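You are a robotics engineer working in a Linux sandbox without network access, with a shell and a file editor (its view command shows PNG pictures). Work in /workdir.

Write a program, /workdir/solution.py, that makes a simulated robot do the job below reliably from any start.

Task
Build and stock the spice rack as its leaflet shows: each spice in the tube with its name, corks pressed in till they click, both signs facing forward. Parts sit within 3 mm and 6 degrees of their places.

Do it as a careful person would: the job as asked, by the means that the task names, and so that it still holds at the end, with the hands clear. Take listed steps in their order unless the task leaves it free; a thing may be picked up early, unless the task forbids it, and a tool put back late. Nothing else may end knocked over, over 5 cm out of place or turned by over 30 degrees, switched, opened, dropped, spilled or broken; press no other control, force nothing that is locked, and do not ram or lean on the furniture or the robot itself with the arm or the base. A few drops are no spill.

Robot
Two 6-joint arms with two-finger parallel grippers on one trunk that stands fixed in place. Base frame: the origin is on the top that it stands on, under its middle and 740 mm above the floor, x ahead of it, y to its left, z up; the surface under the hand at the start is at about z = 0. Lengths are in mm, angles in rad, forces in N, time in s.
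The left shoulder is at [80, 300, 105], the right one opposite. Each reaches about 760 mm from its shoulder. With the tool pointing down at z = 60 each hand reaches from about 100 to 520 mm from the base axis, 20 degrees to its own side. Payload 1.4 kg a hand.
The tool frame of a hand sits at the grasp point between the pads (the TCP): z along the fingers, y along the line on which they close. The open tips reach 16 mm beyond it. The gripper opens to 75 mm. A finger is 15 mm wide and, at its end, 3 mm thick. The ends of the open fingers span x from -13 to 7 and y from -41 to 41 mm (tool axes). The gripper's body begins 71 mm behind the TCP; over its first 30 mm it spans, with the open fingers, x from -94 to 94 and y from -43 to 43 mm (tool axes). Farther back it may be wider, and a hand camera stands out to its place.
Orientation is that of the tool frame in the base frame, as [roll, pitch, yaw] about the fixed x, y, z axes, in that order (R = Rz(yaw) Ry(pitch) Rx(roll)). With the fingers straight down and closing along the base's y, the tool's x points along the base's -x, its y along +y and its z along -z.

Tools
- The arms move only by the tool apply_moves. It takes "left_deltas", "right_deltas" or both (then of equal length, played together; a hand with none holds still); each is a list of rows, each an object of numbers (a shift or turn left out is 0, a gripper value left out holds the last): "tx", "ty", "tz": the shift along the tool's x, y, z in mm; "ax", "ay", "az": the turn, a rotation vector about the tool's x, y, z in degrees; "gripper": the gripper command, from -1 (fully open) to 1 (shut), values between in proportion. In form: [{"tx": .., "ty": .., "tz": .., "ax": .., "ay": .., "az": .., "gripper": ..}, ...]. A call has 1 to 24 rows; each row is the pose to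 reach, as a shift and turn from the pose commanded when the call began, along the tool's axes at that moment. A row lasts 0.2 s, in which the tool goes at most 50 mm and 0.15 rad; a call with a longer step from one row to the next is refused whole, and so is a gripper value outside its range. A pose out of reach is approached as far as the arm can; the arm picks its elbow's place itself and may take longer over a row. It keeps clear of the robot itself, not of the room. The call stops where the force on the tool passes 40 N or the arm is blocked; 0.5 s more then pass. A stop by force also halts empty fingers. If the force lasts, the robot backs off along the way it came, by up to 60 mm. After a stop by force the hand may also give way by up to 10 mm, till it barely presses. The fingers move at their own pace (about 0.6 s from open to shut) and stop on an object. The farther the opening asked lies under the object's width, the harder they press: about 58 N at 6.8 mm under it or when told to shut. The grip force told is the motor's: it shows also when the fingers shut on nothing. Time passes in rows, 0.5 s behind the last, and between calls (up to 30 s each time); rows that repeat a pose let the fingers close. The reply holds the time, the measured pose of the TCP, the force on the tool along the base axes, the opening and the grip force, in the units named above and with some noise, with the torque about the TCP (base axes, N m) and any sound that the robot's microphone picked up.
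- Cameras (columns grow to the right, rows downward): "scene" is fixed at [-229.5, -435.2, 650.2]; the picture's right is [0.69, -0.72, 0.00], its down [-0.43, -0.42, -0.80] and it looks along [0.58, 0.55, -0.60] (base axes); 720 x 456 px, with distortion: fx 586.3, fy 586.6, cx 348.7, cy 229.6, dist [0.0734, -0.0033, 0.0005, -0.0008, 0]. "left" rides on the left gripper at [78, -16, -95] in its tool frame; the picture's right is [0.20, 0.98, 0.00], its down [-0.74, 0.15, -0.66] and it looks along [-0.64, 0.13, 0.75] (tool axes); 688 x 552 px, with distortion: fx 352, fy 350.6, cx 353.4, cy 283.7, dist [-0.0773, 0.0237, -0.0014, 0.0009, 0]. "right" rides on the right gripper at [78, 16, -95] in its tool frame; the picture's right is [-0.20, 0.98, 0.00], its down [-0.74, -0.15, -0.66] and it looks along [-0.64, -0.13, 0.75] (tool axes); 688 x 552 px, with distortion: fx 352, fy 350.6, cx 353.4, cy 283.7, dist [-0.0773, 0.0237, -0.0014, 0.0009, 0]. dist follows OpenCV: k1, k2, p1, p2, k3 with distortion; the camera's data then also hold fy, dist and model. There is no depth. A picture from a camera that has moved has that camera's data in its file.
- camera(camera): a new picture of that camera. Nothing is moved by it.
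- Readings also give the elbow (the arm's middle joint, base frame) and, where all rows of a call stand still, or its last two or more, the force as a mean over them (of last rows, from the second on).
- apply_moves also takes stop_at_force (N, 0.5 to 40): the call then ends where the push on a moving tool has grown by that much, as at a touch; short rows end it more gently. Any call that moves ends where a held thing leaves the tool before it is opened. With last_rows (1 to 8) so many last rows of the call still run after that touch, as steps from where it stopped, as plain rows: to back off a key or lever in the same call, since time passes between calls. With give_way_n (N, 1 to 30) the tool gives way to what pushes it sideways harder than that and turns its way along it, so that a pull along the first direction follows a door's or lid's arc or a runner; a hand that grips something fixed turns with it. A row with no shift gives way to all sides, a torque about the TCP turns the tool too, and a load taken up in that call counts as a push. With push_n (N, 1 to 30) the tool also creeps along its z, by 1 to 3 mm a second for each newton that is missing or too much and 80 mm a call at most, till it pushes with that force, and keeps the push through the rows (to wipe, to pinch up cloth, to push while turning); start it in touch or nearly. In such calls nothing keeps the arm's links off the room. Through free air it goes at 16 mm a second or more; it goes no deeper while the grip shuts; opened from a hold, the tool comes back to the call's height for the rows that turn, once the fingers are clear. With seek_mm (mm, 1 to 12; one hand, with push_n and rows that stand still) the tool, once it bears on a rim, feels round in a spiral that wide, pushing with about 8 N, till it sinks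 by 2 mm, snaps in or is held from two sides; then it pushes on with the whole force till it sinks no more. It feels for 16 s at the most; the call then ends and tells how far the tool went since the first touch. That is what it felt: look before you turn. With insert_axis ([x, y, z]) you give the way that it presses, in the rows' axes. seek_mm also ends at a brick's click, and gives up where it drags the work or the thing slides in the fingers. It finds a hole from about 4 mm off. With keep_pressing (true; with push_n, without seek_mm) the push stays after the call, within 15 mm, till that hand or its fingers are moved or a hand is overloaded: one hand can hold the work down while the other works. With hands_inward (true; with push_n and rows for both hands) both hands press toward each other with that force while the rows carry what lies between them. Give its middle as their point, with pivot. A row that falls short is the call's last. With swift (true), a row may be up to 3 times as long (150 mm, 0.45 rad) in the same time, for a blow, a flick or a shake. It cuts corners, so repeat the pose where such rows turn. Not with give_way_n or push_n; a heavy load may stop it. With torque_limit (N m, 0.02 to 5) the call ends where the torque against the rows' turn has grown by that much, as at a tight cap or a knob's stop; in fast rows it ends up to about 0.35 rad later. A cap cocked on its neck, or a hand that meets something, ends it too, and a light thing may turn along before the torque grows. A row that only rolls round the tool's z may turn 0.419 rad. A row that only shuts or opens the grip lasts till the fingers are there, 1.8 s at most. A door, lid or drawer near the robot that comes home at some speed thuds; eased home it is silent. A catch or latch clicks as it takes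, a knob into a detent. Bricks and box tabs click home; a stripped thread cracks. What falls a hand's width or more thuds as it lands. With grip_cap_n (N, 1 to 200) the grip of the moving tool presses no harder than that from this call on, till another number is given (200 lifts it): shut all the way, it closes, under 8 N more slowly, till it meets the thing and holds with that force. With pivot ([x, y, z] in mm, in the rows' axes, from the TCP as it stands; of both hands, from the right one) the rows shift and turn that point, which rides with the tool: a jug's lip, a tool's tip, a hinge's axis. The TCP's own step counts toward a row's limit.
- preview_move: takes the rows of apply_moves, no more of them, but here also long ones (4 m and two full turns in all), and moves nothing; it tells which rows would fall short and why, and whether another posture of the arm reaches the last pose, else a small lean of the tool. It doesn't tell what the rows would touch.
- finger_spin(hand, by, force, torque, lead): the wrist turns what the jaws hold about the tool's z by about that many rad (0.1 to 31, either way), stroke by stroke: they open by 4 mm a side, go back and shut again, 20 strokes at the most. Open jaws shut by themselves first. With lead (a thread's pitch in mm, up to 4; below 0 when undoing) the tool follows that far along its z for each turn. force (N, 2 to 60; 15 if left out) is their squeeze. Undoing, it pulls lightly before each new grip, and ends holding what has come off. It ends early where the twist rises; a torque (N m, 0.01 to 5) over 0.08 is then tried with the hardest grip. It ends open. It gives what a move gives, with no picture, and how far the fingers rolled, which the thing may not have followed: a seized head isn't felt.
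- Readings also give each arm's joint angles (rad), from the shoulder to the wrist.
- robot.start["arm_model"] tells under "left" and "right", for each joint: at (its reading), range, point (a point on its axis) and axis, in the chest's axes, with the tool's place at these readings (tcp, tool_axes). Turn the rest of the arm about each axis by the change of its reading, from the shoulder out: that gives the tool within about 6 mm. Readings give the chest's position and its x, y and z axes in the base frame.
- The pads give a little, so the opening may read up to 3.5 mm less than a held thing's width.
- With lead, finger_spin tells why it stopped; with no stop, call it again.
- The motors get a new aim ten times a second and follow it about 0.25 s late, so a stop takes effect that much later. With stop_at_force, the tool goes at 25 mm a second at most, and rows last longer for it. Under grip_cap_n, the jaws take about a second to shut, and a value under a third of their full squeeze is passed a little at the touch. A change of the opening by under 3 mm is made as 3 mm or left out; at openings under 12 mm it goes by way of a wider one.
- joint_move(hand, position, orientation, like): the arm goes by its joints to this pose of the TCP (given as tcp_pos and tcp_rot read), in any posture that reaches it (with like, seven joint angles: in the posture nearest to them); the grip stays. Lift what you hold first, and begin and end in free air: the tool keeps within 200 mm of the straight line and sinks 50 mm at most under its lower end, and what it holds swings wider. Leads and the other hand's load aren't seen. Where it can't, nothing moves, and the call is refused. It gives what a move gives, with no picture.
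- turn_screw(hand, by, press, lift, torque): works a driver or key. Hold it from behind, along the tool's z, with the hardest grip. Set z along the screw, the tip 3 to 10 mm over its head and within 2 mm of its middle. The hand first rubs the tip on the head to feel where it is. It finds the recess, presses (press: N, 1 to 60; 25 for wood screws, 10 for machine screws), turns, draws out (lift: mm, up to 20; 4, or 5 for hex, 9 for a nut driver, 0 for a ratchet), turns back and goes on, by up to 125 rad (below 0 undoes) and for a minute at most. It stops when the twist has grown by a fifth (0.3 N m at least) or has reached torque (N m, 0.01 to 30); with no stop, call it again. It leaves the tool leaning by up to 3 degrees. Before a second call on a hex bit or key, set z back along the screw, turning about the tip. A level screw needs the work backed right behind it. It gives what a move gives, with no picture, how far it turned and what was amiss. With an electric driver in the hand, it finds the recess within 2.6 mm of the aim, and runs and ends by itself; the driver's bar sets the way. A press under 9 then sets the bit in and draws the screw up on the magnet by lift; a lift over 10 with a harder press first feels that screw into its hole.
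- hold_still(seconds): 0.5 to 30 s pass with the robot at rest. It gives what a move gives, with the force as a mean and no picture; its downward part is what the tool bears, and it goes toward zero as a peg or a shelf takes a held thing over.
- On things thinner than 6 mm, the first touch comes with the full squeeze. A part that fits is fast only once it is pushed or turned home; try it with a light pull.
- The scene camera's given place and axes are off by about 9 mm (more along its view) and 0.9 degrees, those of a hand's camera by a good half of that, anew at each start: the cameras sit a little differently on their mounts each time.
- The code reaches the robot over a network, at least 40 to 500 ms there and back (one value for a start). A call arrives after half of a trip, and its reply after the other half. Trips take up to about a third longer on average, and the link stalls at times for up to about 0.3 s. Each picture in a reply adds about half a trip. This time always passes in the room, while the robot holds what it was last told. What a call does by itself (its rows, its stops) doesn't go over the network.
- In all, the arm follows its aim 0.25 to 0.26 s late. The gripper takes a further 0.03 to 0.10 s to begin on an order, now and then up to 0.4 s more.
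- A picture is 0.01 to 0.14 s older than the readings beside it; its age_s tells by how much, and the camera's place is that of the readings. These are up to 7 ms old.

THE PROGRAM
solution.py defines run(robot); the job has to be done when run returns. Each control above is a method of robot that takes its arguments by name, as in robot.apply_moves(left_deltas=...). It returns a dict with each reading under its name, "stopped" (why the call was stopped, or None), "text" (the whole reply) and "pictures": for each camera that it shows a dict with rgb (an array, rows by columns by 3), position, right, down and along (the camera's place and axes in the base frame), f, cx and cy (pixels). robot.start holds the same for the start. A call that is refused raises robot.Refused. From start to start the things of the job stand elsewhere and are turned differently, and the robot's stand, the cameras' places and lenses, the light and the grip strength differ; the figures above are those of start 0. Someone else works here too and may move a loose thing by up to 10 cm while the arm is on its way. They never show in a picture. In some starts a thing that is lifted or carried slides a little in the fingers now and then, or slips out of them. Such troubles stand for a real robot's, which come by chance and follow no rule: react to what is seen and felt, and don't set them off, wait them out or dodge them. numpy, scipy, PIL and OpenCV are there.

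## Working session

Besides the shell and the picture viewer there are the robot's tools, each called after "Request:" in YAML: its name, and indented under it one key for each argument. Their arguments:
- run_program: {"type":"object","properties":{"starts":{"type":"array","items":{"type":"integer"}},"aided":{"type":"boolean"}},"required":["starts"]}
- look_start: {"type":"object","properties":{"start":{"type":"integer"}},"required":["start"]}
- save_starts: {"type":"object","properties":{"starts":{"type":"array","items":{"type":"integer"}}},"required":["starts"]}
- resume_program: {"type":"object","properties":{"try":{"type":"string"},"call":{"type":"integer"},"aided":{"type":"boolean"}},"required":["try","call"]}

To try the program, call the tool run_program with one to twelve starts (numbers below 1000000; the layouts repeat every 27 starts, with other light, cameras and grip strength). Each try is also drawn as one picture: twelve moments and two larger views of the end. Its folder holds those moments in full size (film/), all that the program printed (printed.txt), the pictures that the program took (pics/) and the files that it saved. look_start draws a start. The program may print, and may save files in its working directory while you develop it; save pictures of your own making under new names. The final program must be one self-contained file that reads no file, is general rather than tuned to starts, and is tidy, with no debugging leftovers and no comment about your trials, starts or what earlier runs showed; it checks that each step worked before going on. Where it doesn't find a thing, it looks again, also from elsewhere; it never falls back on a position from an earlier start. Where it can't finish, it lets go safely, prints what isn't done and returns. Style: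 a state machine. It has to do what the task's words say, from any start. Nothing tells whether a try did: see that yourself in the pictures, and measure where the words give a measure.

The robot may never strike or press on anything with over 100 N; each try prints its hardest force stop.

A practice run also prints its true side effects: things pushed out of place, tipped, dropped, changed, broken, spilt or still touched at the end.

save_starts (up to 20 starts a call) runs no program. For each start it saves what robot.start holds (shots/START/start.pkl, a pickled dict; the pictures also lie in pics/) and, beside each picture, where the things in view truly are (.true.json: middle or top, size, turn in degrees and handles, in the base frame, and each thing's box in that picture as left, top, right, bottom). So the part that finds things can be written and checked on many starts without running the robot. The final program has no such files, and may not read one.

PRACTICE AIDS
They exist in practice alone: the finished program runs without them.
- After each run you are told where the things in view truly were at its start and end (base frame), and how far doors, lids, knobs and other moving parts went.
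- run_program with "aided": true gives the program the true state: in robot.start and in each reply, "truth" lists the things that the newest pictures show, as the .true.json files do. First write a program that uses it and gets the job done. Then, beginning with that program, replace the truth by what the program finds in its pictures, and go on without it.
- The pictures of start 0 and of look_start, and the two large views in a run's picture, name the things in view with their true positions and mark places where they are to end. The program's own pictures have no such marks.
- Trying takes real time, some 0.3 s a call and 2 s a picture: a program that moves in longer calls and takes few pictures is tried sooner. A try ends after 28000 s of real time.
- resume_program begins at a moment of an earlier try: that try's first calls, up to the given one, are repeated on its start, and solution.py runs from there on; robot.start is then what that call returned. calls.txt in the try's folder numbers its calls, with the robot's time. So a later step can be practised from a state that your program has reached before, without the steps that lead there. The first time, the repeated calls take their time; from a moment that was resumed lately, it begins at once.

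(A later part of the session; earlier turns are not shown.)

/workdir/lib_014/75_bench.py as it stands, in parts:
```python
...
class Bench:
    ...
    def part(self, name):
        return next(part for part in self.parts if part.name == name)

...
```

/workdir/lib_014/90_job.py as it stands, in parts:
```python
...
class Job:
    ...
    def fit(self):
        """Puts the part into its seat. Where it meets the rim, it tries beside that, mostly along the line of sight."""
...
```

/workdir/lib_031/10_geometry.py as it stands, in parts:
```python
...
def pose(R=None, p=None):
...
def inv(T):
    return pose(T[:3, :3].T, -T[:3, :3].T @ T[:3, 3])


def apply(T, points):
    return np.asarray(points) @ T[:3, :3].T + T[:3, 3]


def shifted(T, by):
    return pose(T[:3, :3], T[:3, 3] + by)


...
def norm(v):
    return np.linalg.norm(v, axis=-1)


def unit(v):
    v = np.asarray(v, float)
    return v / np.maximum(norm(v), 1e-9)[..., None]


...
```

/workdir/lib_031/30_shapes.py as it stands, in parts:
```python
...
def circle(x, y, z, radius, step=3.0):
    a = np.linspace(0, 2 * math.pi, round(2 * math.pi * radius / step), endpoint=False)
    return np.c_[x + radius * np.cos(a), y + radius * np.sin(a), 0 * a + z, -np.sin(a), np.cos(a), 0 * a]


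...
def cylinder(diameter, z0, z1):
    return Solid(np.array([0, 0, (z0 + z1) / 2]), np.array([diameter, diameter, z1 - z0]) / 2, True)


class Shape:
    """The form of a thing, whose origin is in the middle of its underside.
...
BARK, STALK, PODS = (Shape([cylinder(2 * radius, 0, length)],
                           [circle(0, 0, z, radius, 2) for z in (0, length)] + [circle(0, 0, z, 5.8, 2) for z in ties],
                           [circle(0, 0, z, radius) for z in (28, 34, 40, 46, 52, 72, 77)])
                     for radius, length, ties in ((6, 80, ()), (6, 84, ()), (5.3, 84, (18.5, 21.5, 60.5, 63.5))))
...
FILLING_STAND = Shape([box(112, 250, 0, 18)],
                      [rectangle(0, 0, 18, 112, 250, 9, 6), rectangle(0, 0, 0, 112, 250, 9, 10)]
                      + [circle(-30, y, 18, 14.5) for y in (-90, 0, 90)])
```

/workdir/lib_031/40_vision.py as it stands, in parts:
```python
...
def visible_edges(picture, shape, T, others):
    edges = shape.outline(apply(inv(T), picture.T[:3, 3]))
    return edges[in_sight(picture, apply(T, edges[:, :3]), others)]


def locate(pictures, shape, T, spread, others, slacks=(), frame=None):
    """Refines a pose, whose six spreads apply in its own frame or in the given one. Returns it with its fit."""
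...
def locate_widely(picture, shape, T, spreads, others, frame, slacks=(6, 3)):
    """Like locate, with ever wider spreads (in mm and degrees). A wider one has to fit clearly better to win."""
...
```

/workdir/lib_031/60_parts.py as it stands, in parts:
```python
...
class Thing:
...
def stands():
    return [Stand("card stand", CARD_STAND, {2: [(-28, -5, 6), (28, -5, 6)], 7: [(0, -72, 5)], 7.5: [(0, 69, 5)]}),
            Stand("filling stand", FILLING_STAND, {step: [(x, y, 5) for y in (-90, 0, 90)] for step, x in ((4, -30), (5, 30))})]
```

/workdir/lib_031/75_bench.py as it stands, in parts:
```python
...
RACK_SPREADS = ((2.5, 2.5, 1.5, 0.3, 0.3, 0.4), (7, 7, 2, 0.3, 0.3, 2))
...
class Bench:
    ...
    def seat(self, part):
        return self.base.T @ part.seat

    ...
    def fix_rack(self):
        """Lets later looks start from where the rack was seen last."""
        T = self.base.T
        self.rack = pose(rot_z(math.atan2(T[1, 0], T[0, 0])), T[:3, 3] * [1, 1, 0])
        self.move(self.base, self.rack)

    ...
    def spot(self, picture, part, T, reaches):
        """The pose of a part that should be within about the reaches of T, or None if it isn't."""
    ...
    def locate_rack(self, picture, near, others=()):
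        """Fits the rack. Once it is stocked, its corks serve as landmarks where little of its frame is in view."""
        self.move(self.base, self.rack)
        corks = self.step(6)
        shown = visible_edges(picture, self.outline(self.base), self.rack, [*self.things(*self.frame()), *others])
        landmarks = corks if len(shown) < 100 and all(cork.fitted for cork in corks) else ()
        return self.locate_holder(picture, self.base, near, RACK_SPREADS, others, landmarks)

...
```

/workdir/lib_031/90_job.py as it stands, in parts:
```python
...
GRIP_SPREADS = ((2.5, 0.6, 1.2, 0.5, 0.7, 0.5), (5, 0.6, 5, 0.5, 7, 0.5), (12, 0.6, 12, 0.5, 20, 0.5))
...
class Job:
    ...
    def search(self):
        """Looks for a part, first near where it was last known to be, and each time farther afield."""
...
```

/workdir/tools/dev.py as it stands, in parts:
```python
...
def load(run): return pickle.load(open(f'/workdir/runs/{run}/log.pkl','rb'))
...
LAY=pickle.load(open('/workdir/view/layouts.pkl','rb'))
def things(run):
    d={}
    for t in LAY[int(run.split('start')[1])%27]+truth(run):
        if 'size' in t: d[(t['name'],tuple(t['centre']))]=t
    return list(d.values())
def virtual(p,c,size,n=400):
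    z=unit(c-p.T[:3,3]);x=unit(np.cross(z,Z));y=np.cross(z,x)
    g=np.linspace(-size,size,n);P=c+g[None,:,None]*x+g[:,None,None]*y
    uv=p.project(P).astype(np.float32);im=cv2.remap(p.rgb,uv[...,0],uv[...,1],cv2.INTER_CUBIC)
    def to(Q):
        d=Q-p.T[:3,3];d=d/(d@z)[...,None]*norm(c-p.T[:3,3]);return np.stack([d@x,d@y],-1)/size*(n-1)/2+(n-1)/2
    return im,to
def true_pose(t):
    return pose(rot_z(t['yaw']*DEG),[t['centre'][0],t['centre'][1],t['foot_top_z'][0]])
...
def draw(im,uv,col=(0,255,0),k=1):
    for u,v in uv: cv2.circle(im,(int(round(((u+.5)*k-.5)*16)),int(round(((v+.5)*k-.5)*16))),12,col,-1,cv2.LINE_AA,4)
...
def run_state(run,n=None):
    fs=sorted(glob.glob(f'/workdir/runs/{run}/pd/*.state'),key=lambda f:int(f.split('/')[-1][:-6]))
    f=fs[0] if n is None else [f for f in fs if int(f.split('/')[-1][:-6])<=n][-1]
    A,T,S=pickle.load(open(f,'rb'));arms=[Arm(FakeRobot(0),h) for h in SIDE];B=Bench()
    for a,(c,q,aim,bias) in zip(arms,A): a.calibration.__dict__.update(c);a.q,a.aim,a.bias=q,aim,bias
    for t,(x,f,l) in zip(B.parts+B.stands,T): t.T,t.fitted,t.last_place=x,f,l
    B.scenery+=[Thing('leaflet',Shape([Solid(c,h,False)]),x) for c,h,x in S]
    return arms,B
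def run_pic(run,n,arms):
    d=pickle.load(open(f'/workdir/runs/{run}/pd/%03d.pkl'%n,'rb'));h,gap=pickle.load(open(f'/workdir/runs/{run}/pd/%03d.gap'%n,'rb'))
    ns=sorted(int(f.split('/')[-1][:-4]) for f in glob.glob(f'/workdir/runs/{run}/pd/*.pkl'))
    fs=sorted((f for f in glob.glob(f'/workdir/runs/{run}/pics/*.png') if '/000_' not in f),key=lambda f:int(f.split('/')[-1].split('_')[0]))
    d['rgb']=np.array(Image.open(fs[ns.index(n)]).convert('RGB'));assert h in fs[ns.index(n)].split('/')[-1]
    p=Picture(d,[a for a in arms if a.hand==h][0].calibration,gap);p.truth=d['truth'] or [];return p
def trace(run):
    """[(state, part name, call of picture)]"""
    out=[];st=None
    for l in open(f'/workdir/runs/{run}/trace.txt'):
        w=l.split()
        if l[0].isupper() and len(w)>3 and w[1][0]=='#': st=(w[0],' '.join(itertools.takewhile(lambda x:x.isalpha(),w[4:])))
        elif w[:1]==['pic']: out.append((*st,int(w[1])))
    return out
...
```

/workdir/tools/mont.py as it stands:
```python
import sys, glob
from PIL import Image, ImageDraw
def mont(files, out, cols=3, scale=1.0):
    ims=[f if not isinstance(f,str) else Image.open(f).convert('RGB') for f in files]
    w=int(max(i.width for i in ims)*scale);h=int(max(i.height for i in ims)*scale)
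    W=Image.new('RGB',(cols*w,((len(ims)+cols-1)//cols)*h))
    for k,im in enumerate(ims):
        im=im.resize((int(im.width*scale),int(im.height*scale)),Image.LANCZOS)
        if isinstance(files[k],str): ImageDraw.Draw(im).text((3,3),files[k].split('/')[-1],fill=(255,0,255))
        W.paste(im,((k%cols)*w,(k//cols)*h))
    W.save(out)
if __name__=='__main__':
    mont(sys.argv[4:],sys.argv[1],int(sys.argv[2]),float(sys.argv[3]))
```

```bash
cd /workdir && sed -n 140,200p tools/dev.py; python - <<'E'
import pickle
d=pickle.load(open('/workdir/runs/031_start143/pd/347.pkl','rb'))
for t in d['truth']:
    if t['name'] in('lemongrass stalk','rack base'): print(t)
d=pickle.load(open('/workdir/runs/031_start143/pd/336.pkl','rb'))
for t in d['truth']: print(t['name'],t['centre'],t.get('yaw'),t.get('size'))
E
```

```text
    T=p.T if T is None else T
    c=[true_pose(t) for t in tr if is_named(p,t)]
    if T is None or not c: return np.full(3,np.nan)
    return min((T[:3,3]-x[:3,3] for x in c),key=norm)
def layout2(s):
    arms,P,B,tr=surveyed(s);f=f'/workdir/view/cl{s}.pkl'
    for a in arms: a.barred=[];a.shunned=[];a.calibration=Calibration(a.hand,np.eye(4))
    base,parts,st=world_from_truth(tr)
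    for p,q in zip(B.parts,[base]+parts):
        if p.step in (4,6): p.T=q.T
    if not os.path.exists(f):
        B.map_clutter(Overview(P,TABLE_LOW,TABLE_HIGH));pickle.dump(B.clutter,open(f,'wb'))
    B.clutter=pickle.load(open(f,'rb'))
    return arms,P,B,tr
def why(arm,T,way,gap,things):
    qs=[arm.calibration.angles(P) for P in (T,shifted(T,way))]
    if any(q is None for q in qs): return 'reach'
    r=np.min([np.minimum(q-JOINT_LOW,JOINT_HIGH-q) for q in qs],0)/DEG
    if r.min()<1.5: return 'j%d:%d'%(r.argmin()+1,r.min())
    if min(q[2] for q in qs)<.48: return 'stretch'
    Ps=[Posture(arm,q,gap) for q in np.linspace(*qs,4)]
    if min(p.berth for p in Ps)<-4: return 'berth'
    c=min((min(p.clearance([t]) for p in Ps),t.name[:6]) for t in things);return '%s:%.0f'%c[::-1]
def diag(arm,part,site):
    for g in part.kind.grips:
        for T in site.poses:
            G=T@g.tool;w=why(arm,G,site.rise*Z,g.width,site.things)
            if w[0]!='j' and w!='reach': print(' ',g.tool[:3,3].round(),g.tool[:3,2].round(1),g.tool[:3,1].round(),'%.1f'%g.cost,w,[(e.round()[[0,2]].tolist(),why(arm,G,G[:3,:3]@e,g.width+12,site.things)) for e in g.exits])
def run_state(run,n=None):
    fs=sorted(glob.glob(f'/workdir/runs/{run}/pd/*.state'),key=lambda f:int(f.split('/')[-1][:-6]))
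    f=fs[0] if n is None else [f for f in fs if int(f.split('/')[-1][:-6])<=n][-1]
    A,T,S=pickle.load(open(f,'rb'));arms=[Arm(FakeRobot(0),h) for h in SIDE];B=Bench()
    for a,(c,q,aim,bias) in zip(arms,A): a.calibration.__dict__.update(c);a.q,a.aim,a.bias=q,aim,bias
    for t,(x,f,l) in zip(B.parts+B.stands,T): t.T,t.fitted,t.last_place=x,f,l
    B.scenery+=[Thing('leaflet',Shape([Solid(c,h,False)]),x) for c,h,x in S]
    return arms,B
def run_pic(run,n,arms):
    d=pickle.load(open(f'/workdir/runs/{run}/pd/%03d.pkl'%n,'rb'));h,gap=pickle.load(open(f'/workdir/runs/{run}/pd/%03d.gap'%n,'rb'))
    ns=sorted(int(f.split('/')[-1][:-4]) for f in glob.glob(f'/workdir/runs/{run}/pd/*.pkl'))
    fs=sorted((f for f in glob.glob(f'/workdir/runs/{run}/pics/*.png') if '/000_' not in f),key=lambda f:int(f.split('/')[-1].split('_')[0]))
    d['rgb']=np.array(Image.open(fs[ns.index(n)]).convert('RGB'));assert h in fs[ns.index(n)].split('/')[-1]
    p=Picture(d,[a for a in arms if a.hand==h][0].calibration,gap);p.truth=d['truth'] or [];return p
def trace(run):
    """[(state, part name, call of picture)]"""
    out=[];st=None
    for l in open(f'/workdir/runs/{run}/trace.txt'):
        w=l.split()
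        if l[0].isupper() and len(w)>3 and w[1][0]=='#': st=(w[0],' '.join(itertools.takewhile(lambda x:x.isalpha(),w[4:])))
        elif w[:1]==['pic']: out.append((*st,int(w[1])))
    return out
def run_survey(run):
    """arms with mounts and the uncalibrated survey pictures of a dev run"""
    D=f'/workdir/runs/{run}';ns=sorted(int(f.split('/')[-1][:-4]) for f in glob.glob(D+'/pd/*.pkl'))
    fs=sorted((f for f in glob.glob(D+'/pics/*.png') if '/000_' not in f),key=lambda f:int(f.split('/')[-1].split('_')[0]))
    arms={h:Arm(FakeRobot(0),h) for h in SIDE};S=[];tr=[]
    for n,f in list(zip(ns,fs)):
        d=pickle.load(open(D+'/pd/%03d.pkl'%n,'rb'));d['rgb']=np.array(Image.open(f).convert('RGB'));h='left' if 'left' in f.split('/')[-1] else 'right'
        g=pickle.load(open(D+'/pd/%03d.gap'%n,'rb'))[1] if os.path.exists(D+'/pd/%03d.gap'%n) else None
        S.append((h,d,g));tr+=d['truth'] or []
        if sum(s[2] is not None for s in S)==24: break
    for h,a in arms.items():
{'name': 'rack base', 'centre': [407.0, 84.0, 11.0], 'size': [216.0, 92.0, 22.0], 'yaw': -100.0, 'tilt': 0, 'foot_top_z': [0.0, 22.0]}
{'name': 'lemongrass stalk', 'centre': [396.0, 33.0, 162.0], 'size': [12.0, 12.0, 84.0], 'yaw': -145.0, 'tilt': 1, 'foot_top_z': [120.0, 204.0]}
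rack base [407.0, 84.0, 11.0] -100.0 [216.0, 92.0, 22.0]
top rail [406.0, 84.0, 76.0] -100.0 [216.0, 48.0, 12.0]
rack upright [422.0, 173.0, 46.0] -100.0 [12.0, 46.0, 71.0]
rack upright [391.0, -5.0, 46.0] -100.0 [12.0, 46.0, 71.0]
red-labelled tube [416.0, 135.0, 63.0] -115.0 [28.0, 28.0, 105.0]
long cinnamon bark [415.0, 136.0, 54.0] -115.0 [12.0, 12.0, 80.0]
blue-labelled tube [407.0, 85.0, 63.0] 55.0 [28.0, 28.0, 105.0]
vanilla pod bundle [405.0, 85.0, 56.0] -100.0 [12.0, 12.0, 84.0]
green-labelled tube [397.0, 33.0, 63.0] 3.0 [28.0, 28.0, 105.0]
lemongrass stalk [247.0, 249.0, 47.0] -90.0 [12.0, 12.0, 84.0]
header sign [352.0, -135.0, 90.0] -89.0 [100.0, 3.0, 170.0]
price sign [211.0, -139.0, 23.0] -88.0 [60.0, 3.0, 36.0]
cork stopper [212.0, -15.0, 13.0] 6.0 [30.0, 30.0, 25.0]
cork stopper [128.0, 7.0, 13.0] -119.0 [30.0, 30.0, 25.0]
cork stopper [296.0, -15.0, 13.0] -58.0 [30.0, 30.0, 25.0]
filling stand [337.0, 280.0, 9.0] -90.0 [112.0, 250.0, 18.0]
```

```bash
cd /workdir && cat > tools/sp3.py <<'E'
from dev import *
N={'cinnamon':'long cinnamon bark','vanilla':'vanilla pod bundle','lemongrass':'lemongrass stalk'}
out=[]
for run in sys.argv[1:]:
    tr=trace(run)
    for k,name in N.items():
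        pics=[n for s,p,n in tr if s=='AIM' and p==k]
        if len(pics)<3: continue
        n=pics[-2];arms,B=run_state(run,n);B.fix_rack();p=run_pic(run,n,arms);part=[x for x in B.parts if x.name==k][0];part.T=None
        b=[t for t in p.truth if t['name']=='rack base'];s=[t for t in p.truth if t['name']==name]
        if not b or not s: continue
        Tb=true_pose(b[0]);Ts=pose(None,np.array(s[0]['centre'])-part.shape.height/2*Z)
        B.locate_rack(p,apply(B.base.T,part.seat[:3,3]+40*Z),[Thing('x',part.shape,B.base.T@inv(Tb)@Ts)])
        T=B.base.T@inv(Tb)@Ts
        tool=p.T@inv(p.calibration.mount)
        p.clear=None
        out.append((run,k,p,T,tool,B.things()))
pickle.dump(out,open('/tmp/sp3_%s.pkl'%sys.argv[1],'wb'))
E
tools/par tools/sp3.py $(cd runs; ls -d 031_* 030_*) ; ls -la /tmp/sp3_*
```

```text
-rw-r--r-- 1 agent agent 44569404 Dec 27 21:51 /tmp/sp3_030_start125.pkl
-rw-r--r-- 1 agent agent 44555297 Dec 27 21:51 /tmp/sp3_030_start127.pkl
```

```bash
cd /workdir && cat > tools/sp4.py <<'E'
from dev import *
D=sum((pickle.load(open(f,'rb')) for f in glob.glob('/tmp/sp3_*.pkl')),[])
def stick(radius,length,end,taper,ties=()):
    return Shape([cylinder(2*radius,taper,length-taper),cylinder(2*end,0,length)],[circle(0,0,z,end,2) for z in (0,length)]+[circle(0,0,z,5.8,2) for z in ties])
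V={'cinnamon':[('cur',BARK)],'vanilla':[('cur',PODS),('5.3/4.5/2',stick(5.3,84,4.5,2,(18.5,21.5,60.5,63.5))),('5.1',stick(5.1,84,5.1,0,(18.5,21.5,60.5,63.5)))],'lemongrass':[('cur',STALK),('4.85/3.5',stick(6,84,4.85,3.5)),('4.5/3.5',stick(6,84,4.5,3.5)),('5.85,4.7',stick(5.85,84,4.7,3.5))]}
for k,vs in V.items():
  for name,shape in vs:
    R=[]
    for run,kk,p,T0,tool,things in D:
        if kk!=k: continue
        T=T0
        for i in range(3): T,fit=locate_widely(p,shape,T,GRIP_SPREADS[:1],things,tool,(4,2))
        a=unit((T0[:3,3]-p.T[:3,3])*[1,1,0]);e=T[:3,3]-T0[:3,3];t=apply(T,shape.height*Z)-apply(T0,shape.height*Z)
        R.append([e@a,e@np.cross(Z,a),e[2],t@a,fit.support,fit.count])
    R=np.array(R);print(k,name,len(R),R.mean(0),R.std(0))
E
tools/py tools/sp4.py
```

```text
cinnamon cur 24 [ 0.8   0.32  0.4   0.75  0.87 53.29] [0.88 0.93 0.53 0.7  0.04 1.31]
vanilla cur 24 [ 0.93  0.51  0.72  0.71  0.63 88.83] [0.82 0.81 0.5  0.7  0.03 2.76]
vanilla 5.3/4.5/2 24 [ 0.44  0.54  0.73  0.56  0.64 85.04] [0.89 0.82 0.38 0.76 0.03 3.25]
vanilla 5.1 24 [ 0.54  0.47  1.02  0.46  0.58 89.12] [0.84 0.8  0.53 0.73 0.04 2.45]
lemongrass cur 24 [ 1.17  0.41  0.91  0.98  0.85 54.12] [0.77 0.77 0.63 0.64 0.03 2.88]
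lemongrass 4.85/3.5 24 [ 0.14  0.42  0.46  0.27  0.83 49.5 ] [0.73 0.77 0.52 0.65 0.05 2.48]
lemongrass 4.5/3.5 24 [ 0.08  0.41  0.63  0.33  0.83 48.42] [0.94 0.77 0.58 0.8  0.05 2.75]
lemongrass 5.85,4.7 24 [-0.42  0.41  0.92 -0.2   0.81 49.5 ] [0.71 0.78 0.51 0.63 0.04 2.61]
```

```bash
cd /workdir && cat lib/70_arm.py | sed -n 1,192p; python - <<'E'
import glob,re,numpy as np
R={}
for f in glob.glob('/workdir/runs/03[01]_*/trace.txt'):
    st=None
    for l in open(f):
        w=l.split()
        if l[0].isupper() and len(w)>4 and w[1][0]=='#': st=w[4]
        if st in('cinnamon','vanilla','lemongrass'):
            for key in ('sink 0','sink 54','pressed','sway'):
                if l.strip().startswith(key): R.setdefault((st,key),[]).append([float(x) for x in re.search(r'\[(.*?)\]',l)[1].split()][:3])
for k,v in sorted(R.items()): print(k,len(v),np.mean(v,0).round(1),np.std(v,0).round(1))
E
```

```text
# ---------------------------------------------------------------------------------------------
# An arm
# ---------------------------------------------------------------------------------------------

MOST_ROWS = 24
SHAKE = np.array([0.6, 1, -1, 0.7, -0.7, 0.6]) * DEG


class Trouble(Exception):
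    """A step didn't work."""


class Stopped(Trouble):
    """The robot ended a move early."""


def floats(values):
    return [float(v) for v in values]


def drawn_back(T, out, up, back, lean):
    """A tool pose that is higher, farther back from the direction out and leaning more (in degrees)."""
    return pose(turn(np.cross(out, Z) * lean * DEG) @ T[:3, :3], T[:3, 3] + up * Z - back * out)


class Arm:
    """Moves an arm to true poses. q holds its joint readings and aim the joint angles that it was last told.

    barred lists the joint angles that it can't take, and shunned those at which the present part gave trouble.
    """

    def __init__(self, robot, hand):
        self.robot, self.hand = robot, hand
        self.heard = ""
        self.note(robot.start)
        self.aim = self.q
        self.bias = np.zeros(6)
        self.anchored = False
        self.barred, self.shunned = [], []
        self.calibration = Calibration(hand, np.eye(4))
        self.last_picture = None

    def note(self, reply):
        R = Rotation.from_euler("xyz", reply[f"{self.hand}_tcp_rot"]).as_matrix()
        self.q = inverse(self.hand, pose(R, reply[f"{self.hand}_tcp_pos"]))
        self.gap = reply[f"{self.hand}_finger_gap"]
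        self.heard += str(reply.get("heard", ""))
        return reply

    def flange(self, q):
        return links(self.hand, q)[-1]

    @property
    def T(self):
        return self.calibration.tool(self.q)

    def angles(self, T):
        q = self.calibration.angles(T)
        if q is None:
            raise Trouble(f"a pose is out of the {self.hand} arm's reach")
        return q

    def anchor(self):
        """Tells the arm to stay where it is, so that its command is known exactly."""
        T, aim = self.flange(self.q), self.q
        side = -SIDE[self.hand]
        like = np.insert(self.q * [side, 1, 1, 1, side, side] + [0, 0, 0, 0, math.pi / 2, 0], 2, 0)
        with contextlib.suppress(self.robot.Refused):
            reply = self.note(self.robot.joint_move(hand=self.hand, position=floats(T[:3, 3]), like=floats(like),
                                                    orientation=floats(Rotation.from_matrix(T[:3, :3]).as_euler("xyz"))))
            self.aim, self.anchored = aim, not reply["stopped"]

    def rows(self, aims):
        back = inv(self.flange(self.aim))
        steps = (untwist(back @ self.flange(q)) / [1, 1, 1, DEG, DEG, DEG] for q in aims)
        return [dict(zip(("tx", "ty", "tz", "ax", "ay", "az"), floats(step))) for step in steps]

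    def can_reach(self, q, other_parked):
        """Asks whether the arm may go to these joint angles with the other arm parked, and bars them if not."""
        answer = self.robot.preview_move(**{f"{self.hand}_deltas": self.rows(np.linspace(self.aim, q, 7)[1:])})["text"]
        refused = "no clear posture" in answer and (other_parked or "other arm" not in answer)
        if refused:
            self.barred.append(q)
        return not refused

    def play(self, aims, grip=None, **options):
        """Plays one row for each set of joint angles."""
        aims = np.clip(aims, JOINT_LOW, JOINT_HIGH)
        for first in range(0, len(aims), MOST_ROWS):
            some = aims[first:first + MOST_ROWS]
            rows = self.rows(some)
            if grip is not None:
                rows[0]["gripper"] = float(grip)
            reply = self.note(self.robot.apply_moves(**{f"{self.hand}_deltas": rows}, **options))
            self.aim = some[-1]
            fell_short = "short by" in reply["text"]
            if fell_short:
                self.barred.append(self.q)
                self.shunned.append(aims[-1])
            if fell_short or reply["stopped"]:
                self.aim, self.anchored = self.q, False
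                raise Stopped(f"the {self.hand} arm didn't get through: {reply['stopped'] or 'it fell short'}")

    def follow(self, way, pace=0.8):
        """Goes through joint angles, starting and ending gently."""
        way = np.array([self.aim, *(q + self.bias for q in way)])
        fine = np.vstack([way[:1]] + [np.linspace(a, b, 9)[1:] for a, b in zip(way, way[1:])])
        steps = [untwist(inv(self.flange(a)) @ self.flange(b)) for a, b in zip(fine, fine[1:])]
        along = np.r_[0, np.cumsum([max(norm(s[:3]) / 45, norm(s[3:]) / 0.135, 1e-6) for s in steps])] / pace
        n = math.ceil(along[-1]) + 2
        speed = np.minimum(1, np.minimum(np.arange(n) + 1, n - np.arange(n)) / 3)
        marks = np.cumsum(speed) / speed.sum() * along[-1]
        self.play(np.array([np.interp(marks, along, joint) for joint in fine.T]).T)

    def slide(self, T, pace=0.2):
        """Goes along the straight line to a pose."""
        here = self.calibration.tool(self.aim - self.bias)
        count = 2 + int(norm(T[:3, 3] - here[:3, 3]) / 15)
        self.follow([self.angles(between(here, T, (k + 1) / count)) for k in range(count)], pace)

    def ease(self, T, rows=8, shake=1.2, force=ORIGIN, point=ORIGIN):
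        """Goes straight to a pose in so many rows, with a fading shake that frees the joints from their friction.

        With a force, the aims lie as far beyond the pose as makes a point on the tool press with that force.
        """
        end = self.angles(T) + self.bias + force @ jacobian(self.hand, self.q, point) / STIFFNESS
        rows = max(rows, math.ceil(np.abs(end - self.aim).max() / (2.5 * DEG)))
        if rows > 18:
            raise Trouble(f"the {self.hand} arm is too far from where it should be")
        aims = np.linspace(self.aim, end, rows + 1)[1:]
        shake *= np.clip(berth(self.hand, end, self.gap) / 25 - 0.2, 0, 1)
        k = np.arange(MOST_ROWS)
        self.play(aims[np.minimum(k, rows - 1)] + (shake * (-1) ** k * (1 - k / k[-1]))[:, None] * SHAKE)

    def settle(self, T, point=ORIGIN, tolerance=0.5):
        """Brings a point on the tool to where T has it, in free air, and learns the arm's bias on the way."""
        def miss():
            return norm((apply(T, point) - apply(self.T, point)) * [1, 1, 0.5])

        for attempt in range(3):
            if miss() < tolerance and (attempt or norm(untwist(inv(T) @ self.T)[3:]) < 0.4 * DEG):
                return
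            if attempt:
                self.bias = np.clip(self.bias + 0.6 * (self.aim - self.q - self.bias), -1.5 * DEG, 1.5 * DEG)
            self.ease(T)
        if miss() > 4:
            self.shunned.append(self.q)
            self.bias = np.zeros(6)
            raise Trouble(f"something is in the {self.hand} arm's way")

    def wait(self):
        self.play([self.aim] * 2)

    def open_to(self, gap):
        self.play([self.aim], grip=1 - 2 * gap / OPEN)

    def shut(self, squeeze):
        self.play([self.aim], grip=1, grip_cap_n=squeeze)
        self.wait()

    def snapshot(self):
        return self.robot.camera(camera=self.hand)["pictures"][self.hand]

    def picture(self):
        self.last_picture = Picture(self.snapshot(), self.calibration, self.gap)
        self.q = self.last_picture.q
        return self.last_picture

    def view(self, q):
        """A stand-in for the picture that the camera would take at these joint angles."""
        self.last_picture.clear_mask()
        view = copy.copy(self.last_picture)
        view.T = self.calibration.camera(q)
        return view

    def rise(self):
        """Goes up and back from where it starts, leaning as its wrist requires."""
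        T, out = self.T, rot_z(self.q[0]) @ X
        steps = ((20, 0, 1), (45, 0, 6), (70, 8, 12), (95, 25, 18), (110, 45, 22))
        self.follow([self.angles(drawn_back(T, out, *step)) for step in steps], 0.6)

    def find_camera(self):
        """Finds where the camera sits on the hand, from the fingers at several openings. Returns the fit's support."""
        shots = []
        for gap in (OPEN, OPEN / 2, OPEN / 10):
            self.open_to(gap)
            shots.append((self.snapshot(), self.gap, inv(self.flange(self.q))))
        told = twist(np.mean([untwist(back @ told_pose(data)) for data, _, back in shots], 0))
        self.calibration = Calibration(self.hand, told)
        return fit_mount(self.calibration, [Picture(data, self.calibration, gap) for data, gap, _ in shots])

('cinnamon', 'pressed') 24 [0.1 0.  0.2] [1.  0.8 0.7]
('cinnamon', 'sink 0') 24 [0.  0.1 0. ] [0.7 0.5 0.6]
('cinnamon', 'sway') 72 [ 0.5 -0.1  0. ] [0.5 0.4 0. ]
('lemongrass', 'pressed') 24 [ 0.4 -0.1  0.2] [1.1 0.8 1. ]
('lemongrass', 'sink 0') 24 [-0.2  0.  -0. ] [0.5 0.6 1. ]
('lemongrass', 'sink 54') 24 [-0.1  0.1 54.1] [0.5 0.4 0.8]
('lemongrass', 'sway') 72 [0.7 0.1 0. ] [0.4 0.5 0. ]
('vanilla', 'pressed') 24 [-1.   0.4  0.3] [1.4 1.3 1. ]
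('vanilla', 'sink 0') 24 [-0.1 -0.   0. ] [0.5 0.7 0.9]
('vanilla', 'sink 54') 24 [ 0.1  0.  53.8] [0.5 0.6 0.9]
('vanilla', 'sway') 72 [ 0.7 -0.1  0. ] [0.5 0.5 0. ]
```

```bash
cd /workdir && V=1 python tools/sp2.py 030 031
```

```text
030_start125 | c -1,-1/0 0,1/1 -0,0/0 | v -3,1/1 -2,1/2 -0,2/0 | l -2,-1/1 -2,-1/1 -2,-1/0
030_start127 | c -1,0/1 -2,0/1 -2,1/0 | v -1,-0/0 -1,-1/0 -1,-0/0 | l -3,1/1 -3,1/1 -3,1/0
030_start128 | c -2,0/0 -1,-1/0 -1,-1/0 | v -2,-1/0 -2,-2/1 -2,-3/0 | l -3,-2/0 -2,-2/0 -2,-2/0
030_start130 | c -1,-2/0 -1,-1/0 -1,-1/0 | v -2,-2/1 -0,-1/1 -0,-1/0 | l -3,0/0 -2,-2/1 -3,-2/0
030_start132 | c -0,-2/1 0,-1/0 0,-1/0 | v -2,-3/1 -2,-1/1 -2,-1/0 | l -2,0/1 -2,1/1 -2,0/0
030_start134 | c 0,-2/1 1,0/1 1,1/0 | v -0,-1/1 1,-1/1 1,-1/0 | l -2,0/1 -1,1/1 -0,1/0
030_start135 | c 0,-2/1 3,-1/1 3,-1/0 | v -0,2/1 2,-1/1 2,-1/0 | l -3,-2/1 -1,-0/1 -1,-0/0
030_start136 | c -0,-1/0 1,0/0 1,0/0 | v -3,-1/0 -2,0/0 -2,0/0 | l -2,-1/0 -0,1/0 -0,1/0
030_start138 | c -1,1/1 -0,-0/1 -0,-0/0 | v -1,-1/1 -0,-1/0 -0,-1/0 | l -4,-1/1 -3,-1/0 -3,-1/0
030_start141 | c -4,-0/1 -1,1/0 -1,1/0 | v -1,0/0 0,0/1 0,0/0 | l -4,-1/0 -2,-0/0 -2,-0/0
030_start148 | c -1,-2/1 -1,1/0 -2,0/0 | v 0,-2/0 -1,-1/0 -1,-1/0 | l -2,-2/1 -1,1/1 -1,1/0
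030_start149 | c -2,0/0 0,1/0 -1,1/0 | v -3,-1/0 -1,-1/0 -1,-1/0 | l -3,-2/0 -2,1/0 -2,1/0
031_start137 | c -0,-1/0 -1,-1/0 -1,-1/0 | v -1,-0/1 -1,-1/1 0,-1/0 | l -4,-3/1 -4,-0/1 -4,-0/0
031_start139 | c 1,-0/1 1,1/0 2,2/0 | v -0,-1/1 -2,-0/0 -1,0/0 | l -2,-1/0 -2,1/1 -2,1/0
031_start140 | c -1,-1/1 1,-1/1 1,-1/0 | v -3,-0/0 -3,-0/0 -4,-1/0 | l -4,0/1 -2,-2/1 -2,-2/0
031_start142 | c -1,-1/0 -1,1/0 0,1/0 | v -1,-1/1 -1,-1/1 -0,-1/0 | l -3,-0/1 -0,-1/1 -1,-1/0
031_start143 | c -0,-2/0 -1,-1/0 -1,0/0 | v -1,-2/1 -2,1/1 -2,-0/0 | l -2,-1/1 -4,-2/1 -4,-1/0
031_start145 | c -1,-1/0 -0,-2/1 -1,-2/0 | v -3,-1/1 -2,-1/0 -2,-1/0 | l -3,-2/0 -3,0/0 -3,0/1
031_start146 | c -1,0/0 0,0/0 0,0/0 | v 0,-1/0 -1,1/0 -1,1/0 | l -4,-2/0 -3,-1/1 -3,0/0
031_start147 | c -1,-2/0 -2,-1/1 -4,-0/0 | v -2,-0/1 -2,-1/1 -2,-3/0 | l -4,-1/1 -2,1/0 -2,1/0
031_start150 | c -1,-1/0 0,-1/0 0,-1/0 | v 0,-2/1 0,0/1 -1,1/0 | l -1,-2/1 -1,-1/1 -1,0/0
031_start153 | c -3,-0/0 -1,-1/0 -1,-1/0 | v -5,-1/1 -3,-0/0 -4,-1/0 | l -4,-1/2 -3,-1/2 -3,-1/0
031_start154 | c 0,-1/0 -0,-0/0 -0,-0/0 | v -1,-2/1 -2,-1/1 -2,-1/0 | l -3,-3/1 -2,1/1 -3,0/0
031_start181 | c -0,-0/0 -0,2/1 -0,2/0 | v -1,1/1 0,1/1 1,1/0 | l -3,-1/1 -3,0/1 -3,0/0
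cinnamon 24 mean [ -0.9  -0.8 157.8   0.4  -0.2  -0.1  99.    0.4  -0.4   0.   54.    0. ] 
   sd [1.  0.9 1.  0.5 1.2 0.9 1.  0.5 1.4 1.  0.  0. ] drop [-0.2  0.2] [0.7 0.4] >3: 0.08
vanilla 24 mean [ -1.5  -0.9 160.8   0.7  -1.1  -0.4  98.1   0.6  -1.1  -0.6  56.    0. ] 
   sd [1.3 1.1 1.2 0.5 1.2 0.9 1.1 0.6 1.4 1.1 0.  0. ] drop [ 0.  -0.1] [0.6 0.6] >3: 0.17
lemongrass 24 mean [ -2.8  -1.  161.5   0.7  -2.1  -0.2  98.6   0.8  -2.2  -0.1  56.    0. ] 
   sd [0.9 1.  1.1 0.5 1.  0.9 1.3 0.5 1.  1.  0.  0.2] drop [-0.1  0.1] [0.4 0.5] >3: 0.25
```

```bash
cd /workdir && cat > tools/sp4.py <<'E'
from dev import *
D=sum((pickle.load(open(f,'rb')) for f in glob.glob('/tmp/sp3_*.pkl')),[])
def stick(radius,length,end,taper,ties=()):
    return Shape([cylinder(2*radius,taper,length-taper),cylinder(2*end,0,length)],[circle(0,0,z,end,2) for z in (0,length)]+[circle(0,0,z,5.8,2) for z in ties])
V={'cinnamon':[('cur',BARK)],'vanilla':[('cur',PODS)],'lemongrass':[('cur',STALK),('4.85/3.5',stick(6,84,4.85,3.5))]}
for k,vs in V.items():
  for name,shape in vs:
   for d0 in (-4,0,4):
    R=[]
    for run,kk,p,T0,tool,things in D[::2]:
        if kk!=k: continue
        T=shifted(T0,d0*unit(apply(T0,50*Z)-p.T[:3,3]));r=[]
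        a=unit((T0[:3,3]-p.T[:3,3])*[1,1,0])
        for i in range(8):
            T,fit=locate_widely(p,shape,T,GRIP_SPREADS[:1],things,tool,(4,2));r.append((T[:3,3]-T0[:3,3])@a)
        R.append(r+[(T-T0)[2,3],fit.support])
    R=np.array(R);print(k,name,d0,len(R),R.mean(0),R.std(0)[-3])
print(inv(T0)@p.T)
E
tools/py tools/sp4.py
```

```text
cinnamon cur -4 12 [-1.16 -0.83 -0.66 -0.58 -0.51 -0.47 -0.42 -0.37  2.16  0.86] 0.8221978553298862
cinnamon cur 0 12 [0.76 0.79 0.81 0.86 0.89 0.92 0.95 0.99 0.19 0.89] 1.2744737468854876
cinnamon cur 4 12 [ 2.76  2.61  2.49  2.41  2.35  2.31  2.28  2.26 -1.6   0.87] 1.1075728219171572
vanilla cur -4 12 [-1.09 -0.79 -0.52 -0.41 -0.31 -0.38 -0.3  -0.31  2.52  0.64] 0.8938192728486632
vanilla cur 0 12 [0.86 0.96 0.9  0.89 0.92 0.89 0.81 0.83 0.82 0.64] 0.7413745040728815
vanilla cur 4 12 [ 3.74  3.69  3.68  3.65  3.61  3.58  3.53  3.5  -1.57  0.64] 0.540757522131846
lemongrass cur -4 12 [-0.7  -0.52 -0.44 -0.41 -0.39 -0.36 -0.33 -0.27  2.87  0.86] 0.9081887097398518
lemongrass cur 0 12 [1.22 1.18 1.13 1.09 1.07 1.06 1.05 1.03 0.99 0.86] 0.9645289588444856
lemongrass cur 4 12 [ 3.38  3.04  2.84  2.67  2.57  2.49  2.43  2.39 -0.92  0.83] 0.812358036645361
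lemongrass 4.85/3.5 -4 12 [-1.83 -1.54 -1.42 -1.32 -1.24 -1.18 -1.11 -1.05  2.04  0.83] 0.9735928248564129
lemongrass 4.85/3.5 0 12 [ 0.28  0.21  0.03  0.01 -0.   -0.   -0.   -0.    0.52  0.84] 0.8511787329311555
lemongrass 4.85/3.5 4 12 [ 2.9   2.53  2.03  1.94  2.22  1.84  1.61  1.61 -1.57  0.78] 0.8331674196052079
[[  0.54   0.44   0.72 -86.84]
 [  0.84  -0.21  -0.5   56.3 ]
 [ -0.06   0.87  -0.48 138.66]
 [  0.     0.     0.     1.  ]]
```

```bash
cd /workdir && cat > /tmp/t.py <<'E'
from dev import *
R={}
for s in range(27):
    tr=LAY[s]
    for f in sorted(glob.glob('/workdir/runs/0[23]*_start*/pd')):
        if int(f.split('start')[1].split('/')[0])%27==s:
            seen={}
            for g in sorted(glob.glob(f+'/*.pkl'))[:30]:
                for t in pickle.load(open(g,'rb'))['truth'] or []: seen.setdefault(t['name'],t)
            if 'filling stand' in seen: tr=list(seen.values());break
    st=[t for t in tr if t['name']=='filling stand']
    if not st: continue
    T=true_pose(st[0])
    for t in tr:
        if t['name'] in('long cinnamon bark','vanilla pod bundle','lemongrass stalk'): R.setdefault(t['name'],[]).append([*apply(inv(T),np.array(t['centre'])),*t['centre'][:2]])
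for k,v in R.items(): print(k,len(v),np.mean(v,0),np.std(v,0))
E
tools/py /tmp/t.py
```

```text
long cinnamon bark 27 [ 30.93  89.98  45.   423.74 357.81] [  0.39   0.3    0.    14.62 129.07]
vanilla pod bundle 27 [ 31.01  -0.05  47.   333.74 358.78] [  0.03   0.3    0.    14.62 128.87]
lemongrass stalk 27 [ 31.06 -90.04  47.   243.78 359.78] [  0.49   0.34   0.    14.5  128.63]
```

```bash
cd /workdir && cat > tools/sp5.py <<'E'
from dev import *
N={'cinnamon':('long cinnamon bark',90,-52),'vanilla':('vanilla pod bundle',0,0),'lemongrass':('lemongrass stalk',-90,52)}
FS=Shape(FILLING_STAND.solids,[FILLING_STAND.edges]+[circle(31,y,18,7.2,2) for y in(-90,0,90)])
for run in sys.argv[1:]:
    tr=trace(run)
    for k,(name,y,x) in N.items():
        P={s:[n for ss,p,n in tr if ss==s and p==k] for s in('REACH','GRASP','AIM')}
        if len(P['REACH'])!=1 or len(P['AIM'])!=3: continue
        arms,B=run_state(run,P['REACH'][0]);B.fix_rack();part=[x for x in B.parts if x.name==k][0];st=B.stands[1];st.shape=FS
        p1,p2,p3=[run_pic(run,n,arms) for n in (P['REACH'][0],P['GRASP'][0],P['AIM'][2])]
        T=B.spot(p1,part,part.T,(2.5,5,12));T=B.spot(p2,part,T,(1.5,4));part.T=T
        S,fit=locate_widely(p2,FS,st.T,RACK_SPREADS,B.things(st),pose(None,T[:3,3]))
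        H=min((apply(S,np.array([sx*31,yy,5.])) for yy in(-90,0,90) for sx in(1,-1)),key=lambda h:norm(h-T[:3,3]))
        a=unit((T[:3,3]-p2.T[:3,3])*[1,1,0]);e=T[:3,3]-H
        b=[t for t in p3.truth if t['name']=='rack base'];s=[t for t in p3.truth if t['name']==name]
        if not b or not s: continue
        seat=apply(true_pose(b[0]),x*X);a3=unit((seat-p3.T[:3,3])*[1,1,0]);f=np.array(s[0]['centre'])-seat
        print(k[0],run,p2.hand[0],'%.1f %.1f %.1f  %.1f %.1f %.1f  %.2f %d %.1f %.1f'%(e@a,e@np.cross(Z,a),e[2],f@a3,f@np.cross(Z,a3),f[2]+part.shape.height/2-139,fit.support,fit.count,H[2]-5,T[2,3]-5),flush=True)
E
tools/par tools/sp5.py $(cd runs; ls -d 031_* 030_*) > /tmp/sp5.txt; python - <<'E'
import numpy as np
np.set_printoptions(precision=2,suppress=True)
L=[l.split() for l in open('/tmp/sp5.txt')]
for k in 'cvl':
    R=np.array([[float(x) for x in l[3:]] for l in L if l[0]==k]);print(k,len(R),R.mean(0),'\n   ',R.std(0),'corr',[np.corrcoef(R[:,i],R[:,i+3])[0,1].round(2) for i in range(3)],'resid',(R[:,:3]+R[:,3:6]).mean(0),(R[:,:3]+R[:,3:6]).std(0))
E
grep "^l" /tmp/sp5.txt
```

```text
c 24 [ 0.23  0.03  0.79 -0.24 -0.1   0.04  0.71 94.21 -1.42 -0.61] 
    [ 0.96  0.15  0.66  1.13  0.92  1.02  0.04 12.76  1.03  0.96] corr [np.float64(-0.04), np.float64(-0.27), np.float64(-0.24)] resid [-0.01 -0.07  0.83] [1.45 0.89 1.07]
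v 24 [  0.72  -0.08   0.15  -1.12  -0.27   1.12   0.69 159.25  -0.46  -0.3 ] 
    [ 1.42  0.35  0.91  1.15  0.91  1.05  0.04 20.54  0.98  1.15] corr [np.float64(-0.49), np.float64(0.18), np.float64(-0.12)] resid [-0.41 -0.35  1.28] [1.31 1.03 1.31]
l 24 [  1.76  -0.09   0.04  -2.13   0.1    1.62   0.76 233.25   0.29   0.34] 
    [ 1.19  0.27  0.61  0.98  0.81  1.25  0.04 26.82  0.83  0.87] corr [np.float64(-0.36), np.float64(0.25), np.float64(-0.32)] resid [-0.37  0.    1.66] [1.24 0.92 1.21]
l 030_start125 l 2.2 0.1 -0.3  -1.8 -0.2 2.0  0.72 215 1.0 0.7
l 030_start128 l 0.1 0.0 0.9  -2.5 -1.3 2.0  0.75 250 0.6 1.6
l 030_start132 l 0.7 0.0 -0.5  -1.6 0.9 0.0  0.79 186 -0.2 -0.7
l 030_start135 l 2.2 0.1 0.2  -1.2 -0.3 2.0  0.77 216 -0.0 0.2
l 030_start138 l 1.1 -0.0 -0.4  -2.9 0.2 2.0  0.74 262 3.3 2.9
l 030_start148 l 1.0 -0.0 0.4  -0.8 0.6 2.0  0.77 224 -0.6 -0.2
l 031_start137 l 1.9 -0.3 0.2  -3.7 -0.2 2.0  0.75 254 0.8 0.9
l 031_start140 l 2.3 -0.3 0.2  -2.3 -1.8 1.0  0.67 254 -0.7 -0.5
l 031_start143 l 1.0 0.1 0.8  -4.0 -1.0 -1.0  0.76 218 0.4 1.2
l 031_start146 l 2.1 -0.1 -0.9  -3.4 0.1 1.0  0.81 256 -0.0 -0.9
l 031_start150 l 1.0 -0.0 0.3  -0.7 -0.5 -1.0  0.81 204 -0.4 -0.1
l 031_start154 l 1.8 0.1 0.0  -1.8 1.1 4.0  0.79 203 0.2 0.2
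l 030_start127 l 1.8 -0.0 -0.2  -2.7 1.3 1.0  0.80 202 0.4 0.2
l 030_start130 l 1.8 -0.1 0.1  -2.5 -0.9 2.0  0.79 220 0.1 0.2
l 030_start134 l 1.2 0.0 0.2  -1.3 0.8 0.0  0.78 208 0.4 0.6
l 030_start136 l 0.4 0.3 0.4  -0.2 0.9 1.0  0.79 262 -0.9 -0.4
l 030_start141 l 1.6 -0.4 0.5  -1.8 -0.2 2.0  0.75 270 -0.1 0.5
l 030_start149 l 1.5 -0.4 0.6  -2.2 0.8 2.0  0.66 257 0.7 1.3
l 031_start139 l 2.1 -0.0 -0.3  -2.1 0.7 2.0  0.81 269 -0.3 -0.6
l 031_start142 l 1.6 0.0 -0.1  -0.6 -0.4 3.0  0.78 210 0.4 0.3
l 031_start145 l 2.2 -0.3 1.3  -3.0 0.7 2.0  0.77 240 -0.0 1.3
l 031_start147 l 1.8 0.1 -0.9  -2.1 0.9 3.0  0.78 211 0.0 -0.9
l 031_start153 l 6.7 -1.1 -1.5  -3.3 -0.5 4.0  0.67 286 1.5 -0.0
l 031_start181 l 2.1 0.0 -0.1  -2.6 0.6 1.0  0.78 221 0.4 0.3
```

```bash
cd /workdir && cat > tools/sp6.py <<'E'
from dev import *
def stick(radius,length,end,taper,ties=(),rim=False):
    return Shape([cylinder(2*radius,taper,length-taper),cylinder(2*end,0,length)],[circle(0,0,z,end,2) for z in (0,length)]+[circle(0,0,z,5.8,2) for z in ties]+[circle(0,0,z,radius,2) for z in (taper,length-taper) if rim])
TI=(18.5,21.5,60.5,63.5)
V={'vanilla':[('cur',PODS),('4.5/2',stick(5.3,84,4.5,2,TI)),('4.0/2',stick(5.3,84,4,2,TI))],'lemongrass':[('cur',STALK),('4.85/3.5',stick(6,84,4.85,3.5)),('4.4/3.5',stick(6,84,4.4,3.5)),('4.85r',stick(6,84,4.85,3.5,rim=True))]}
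for run in sys.argv[1:]:
    tr=trace(run)
    for k,vs in V.items():
        P={s:[n for ss,p,n in tr if ss==s and p==k] for s in('REACH','GRASP','AIM')}
        if len(P['REACH'])!=1 or len(P['AIM'])!=3: continue
        arms,B=run_state(run,P['REACH'][0]);B.fix_rack();part=[x for x in B.parts if x.name==k][0]
        p1,p2=[run_pic(run,n,arms) for n in (P['REACH'][0],P['GRASP'][0])]
        for name,shape in vs:
            part.shape=shape
            T=B.spot(p1,part,part.T,(2.5,5,12))
            if T is not None: T=B.spot(p2,part,T,(1.5,4))
            if T is None: print(k[0]+name,run,'nan nan nan nan');continue
            sup=locate([p2],shape,T,np.full(6,1e-3),B.things(part))[1].support
            if name=='cur': T0=T
            a=unit((T[:3,3]-p2.T[:3,3])*[1,1,0]);e=(T-T0)[:3,3]
            print(k[0]+name,run,'%.2f %.2f %.2f %.2f'%(e@a,e[2],sup,(T-part.T)[2,3]),flush=True)
E
tools/par tools/sp6.py $(cd runs; ls -d 031_* 030_*) > /tmp/sp6.txt; python - <<'E'
import numpy as np
np.set_printoptions(precision=2,suppress=True)
L=[l.split() for l in open('/tmp/sp6.txt')]
for k in sorted({l[0] for l in L}):
    R=np.array([[float(x) for x in l[2:]] for l in L if l[0]==k]);print(k,len(R),R.mean(0),R.std(0))
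E
```

```text
l4.4/3.5 24 [0.04 0.9  0.83 1.59] [0.15 0.36 0.06 0.73]
l4.85/3.5 24 [0.12 0.69 0.88 1.38] [0.15 0.36 0.05 0.68]
l4.85r 24 [0.09 0.71 0.79 1.39] [0.17 0.35 0.05 0.68]
lcur 24 [0.   0.   0.75 0.69] [0.   0.   0.05 0.72]
v4.0/2 24 [-0.23  0.57  0.62  0.72] [0.71 0.34 0.03 0.9 ]
v4.5/2 24 [-0.38  0.48  0.62  0.63] [0.67 0.47 0.02 0.93]
vcur 24 [0.   0.   0.6  0.15] [0.   0.   0.04 0.84]
```

```bash
cd /workdir && cat > /tmp/t.py <<'E'
from dev import *
FS=Shape(FILLING_STAND.solids,[FILLING_STAND.edges]+[circle(31,y,18,7.2,2) for y in(-90,0,90)])
ims=[]
for run in ('031_start137','031_start146'):
    tr=trace(run)
    for k in('cinnamon','vanilla','lemongrass'):
        P={s:[n for ss,p,n in tr if ss==s and p==k] for s in('REACH','GRASP','AIM')}
        arms,B=run_state(run,P['REACH'][0]);B.fix_rack();part=[x for x in B.parts if x.name==k][0];st=B.stands[1];st.shape=FS
        p=run_pic(run,P['REACH'][0],arms);T=part.T
        S,fit=locate_widely(p,FS,st.T,RACK_SPREADS,B.things(st),pose(None,T[:3,3]))
        H=min((S@pose(None,[sx*31,yy,5.]) for yy in(-90,0,90) for sx in(1,-1)),key=lambda h:norm((h-T)[:3,3]))
        im,to=virtual(p,apply(H,45*Z),45,560)
        draw(im,to(apply(H,visible_edges(p,part.shape,H,[st])[:,:3])),(255,0,0));draw(im,to(apply(S,visible_edges(p,FS,S,B.things(st))[:,:3])),(0,0,255))
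        ims.append(im[:,170:390]);print(run,k,fit.support,fit.count,fit.x*[2.5,2.5,1.5,.3,.3,.4],np.degrees(np.arcsin(unit(p.T[:3,3]-apply(H,84*Z))[2])),norm(p.T[:3,3]-apply(H,84*Z)))
Image.fromarray(np.hstack(ims)).save('view/a.png')
E
tools/py /tmp/t.py
```

```text
031_start137 cinnamon 0.7124707647692311 88 [ 0.41  0.33 -1.22 -0.06  0.05  0.02] 36.194846849249764 148.57421452462776
031_start137 vanilla 0.687331816963672 204 [ 0.14  1.49 -0.52  0.06  0.24  0.22] 36.82747263142838 151.0479104199917
031_start137 lemongrass 0.7679710746594064 273 [-0.14  1.54  0.61  0.03  0.34  0.16] 37.49407499998394 151.19331830697956
031_start146 cinnamon 0.7027444608974884 123 [-2.37  2.4   0.01 -0.04  0.02  0.18] 36.78283350338767 159.48650906607313
031_start146 vanilla 0.7260214524792648 212 [-2.32  1.56  0.16  0.04  0.06  0.17] 37.687102481457295 158.45631106242905
031_start146 lemongrass 0.8209577064170163 275 [-1.75  1.62 -0.33 -0.01  0.08  0.14] 37.49499299130213 159.53389523694273
```

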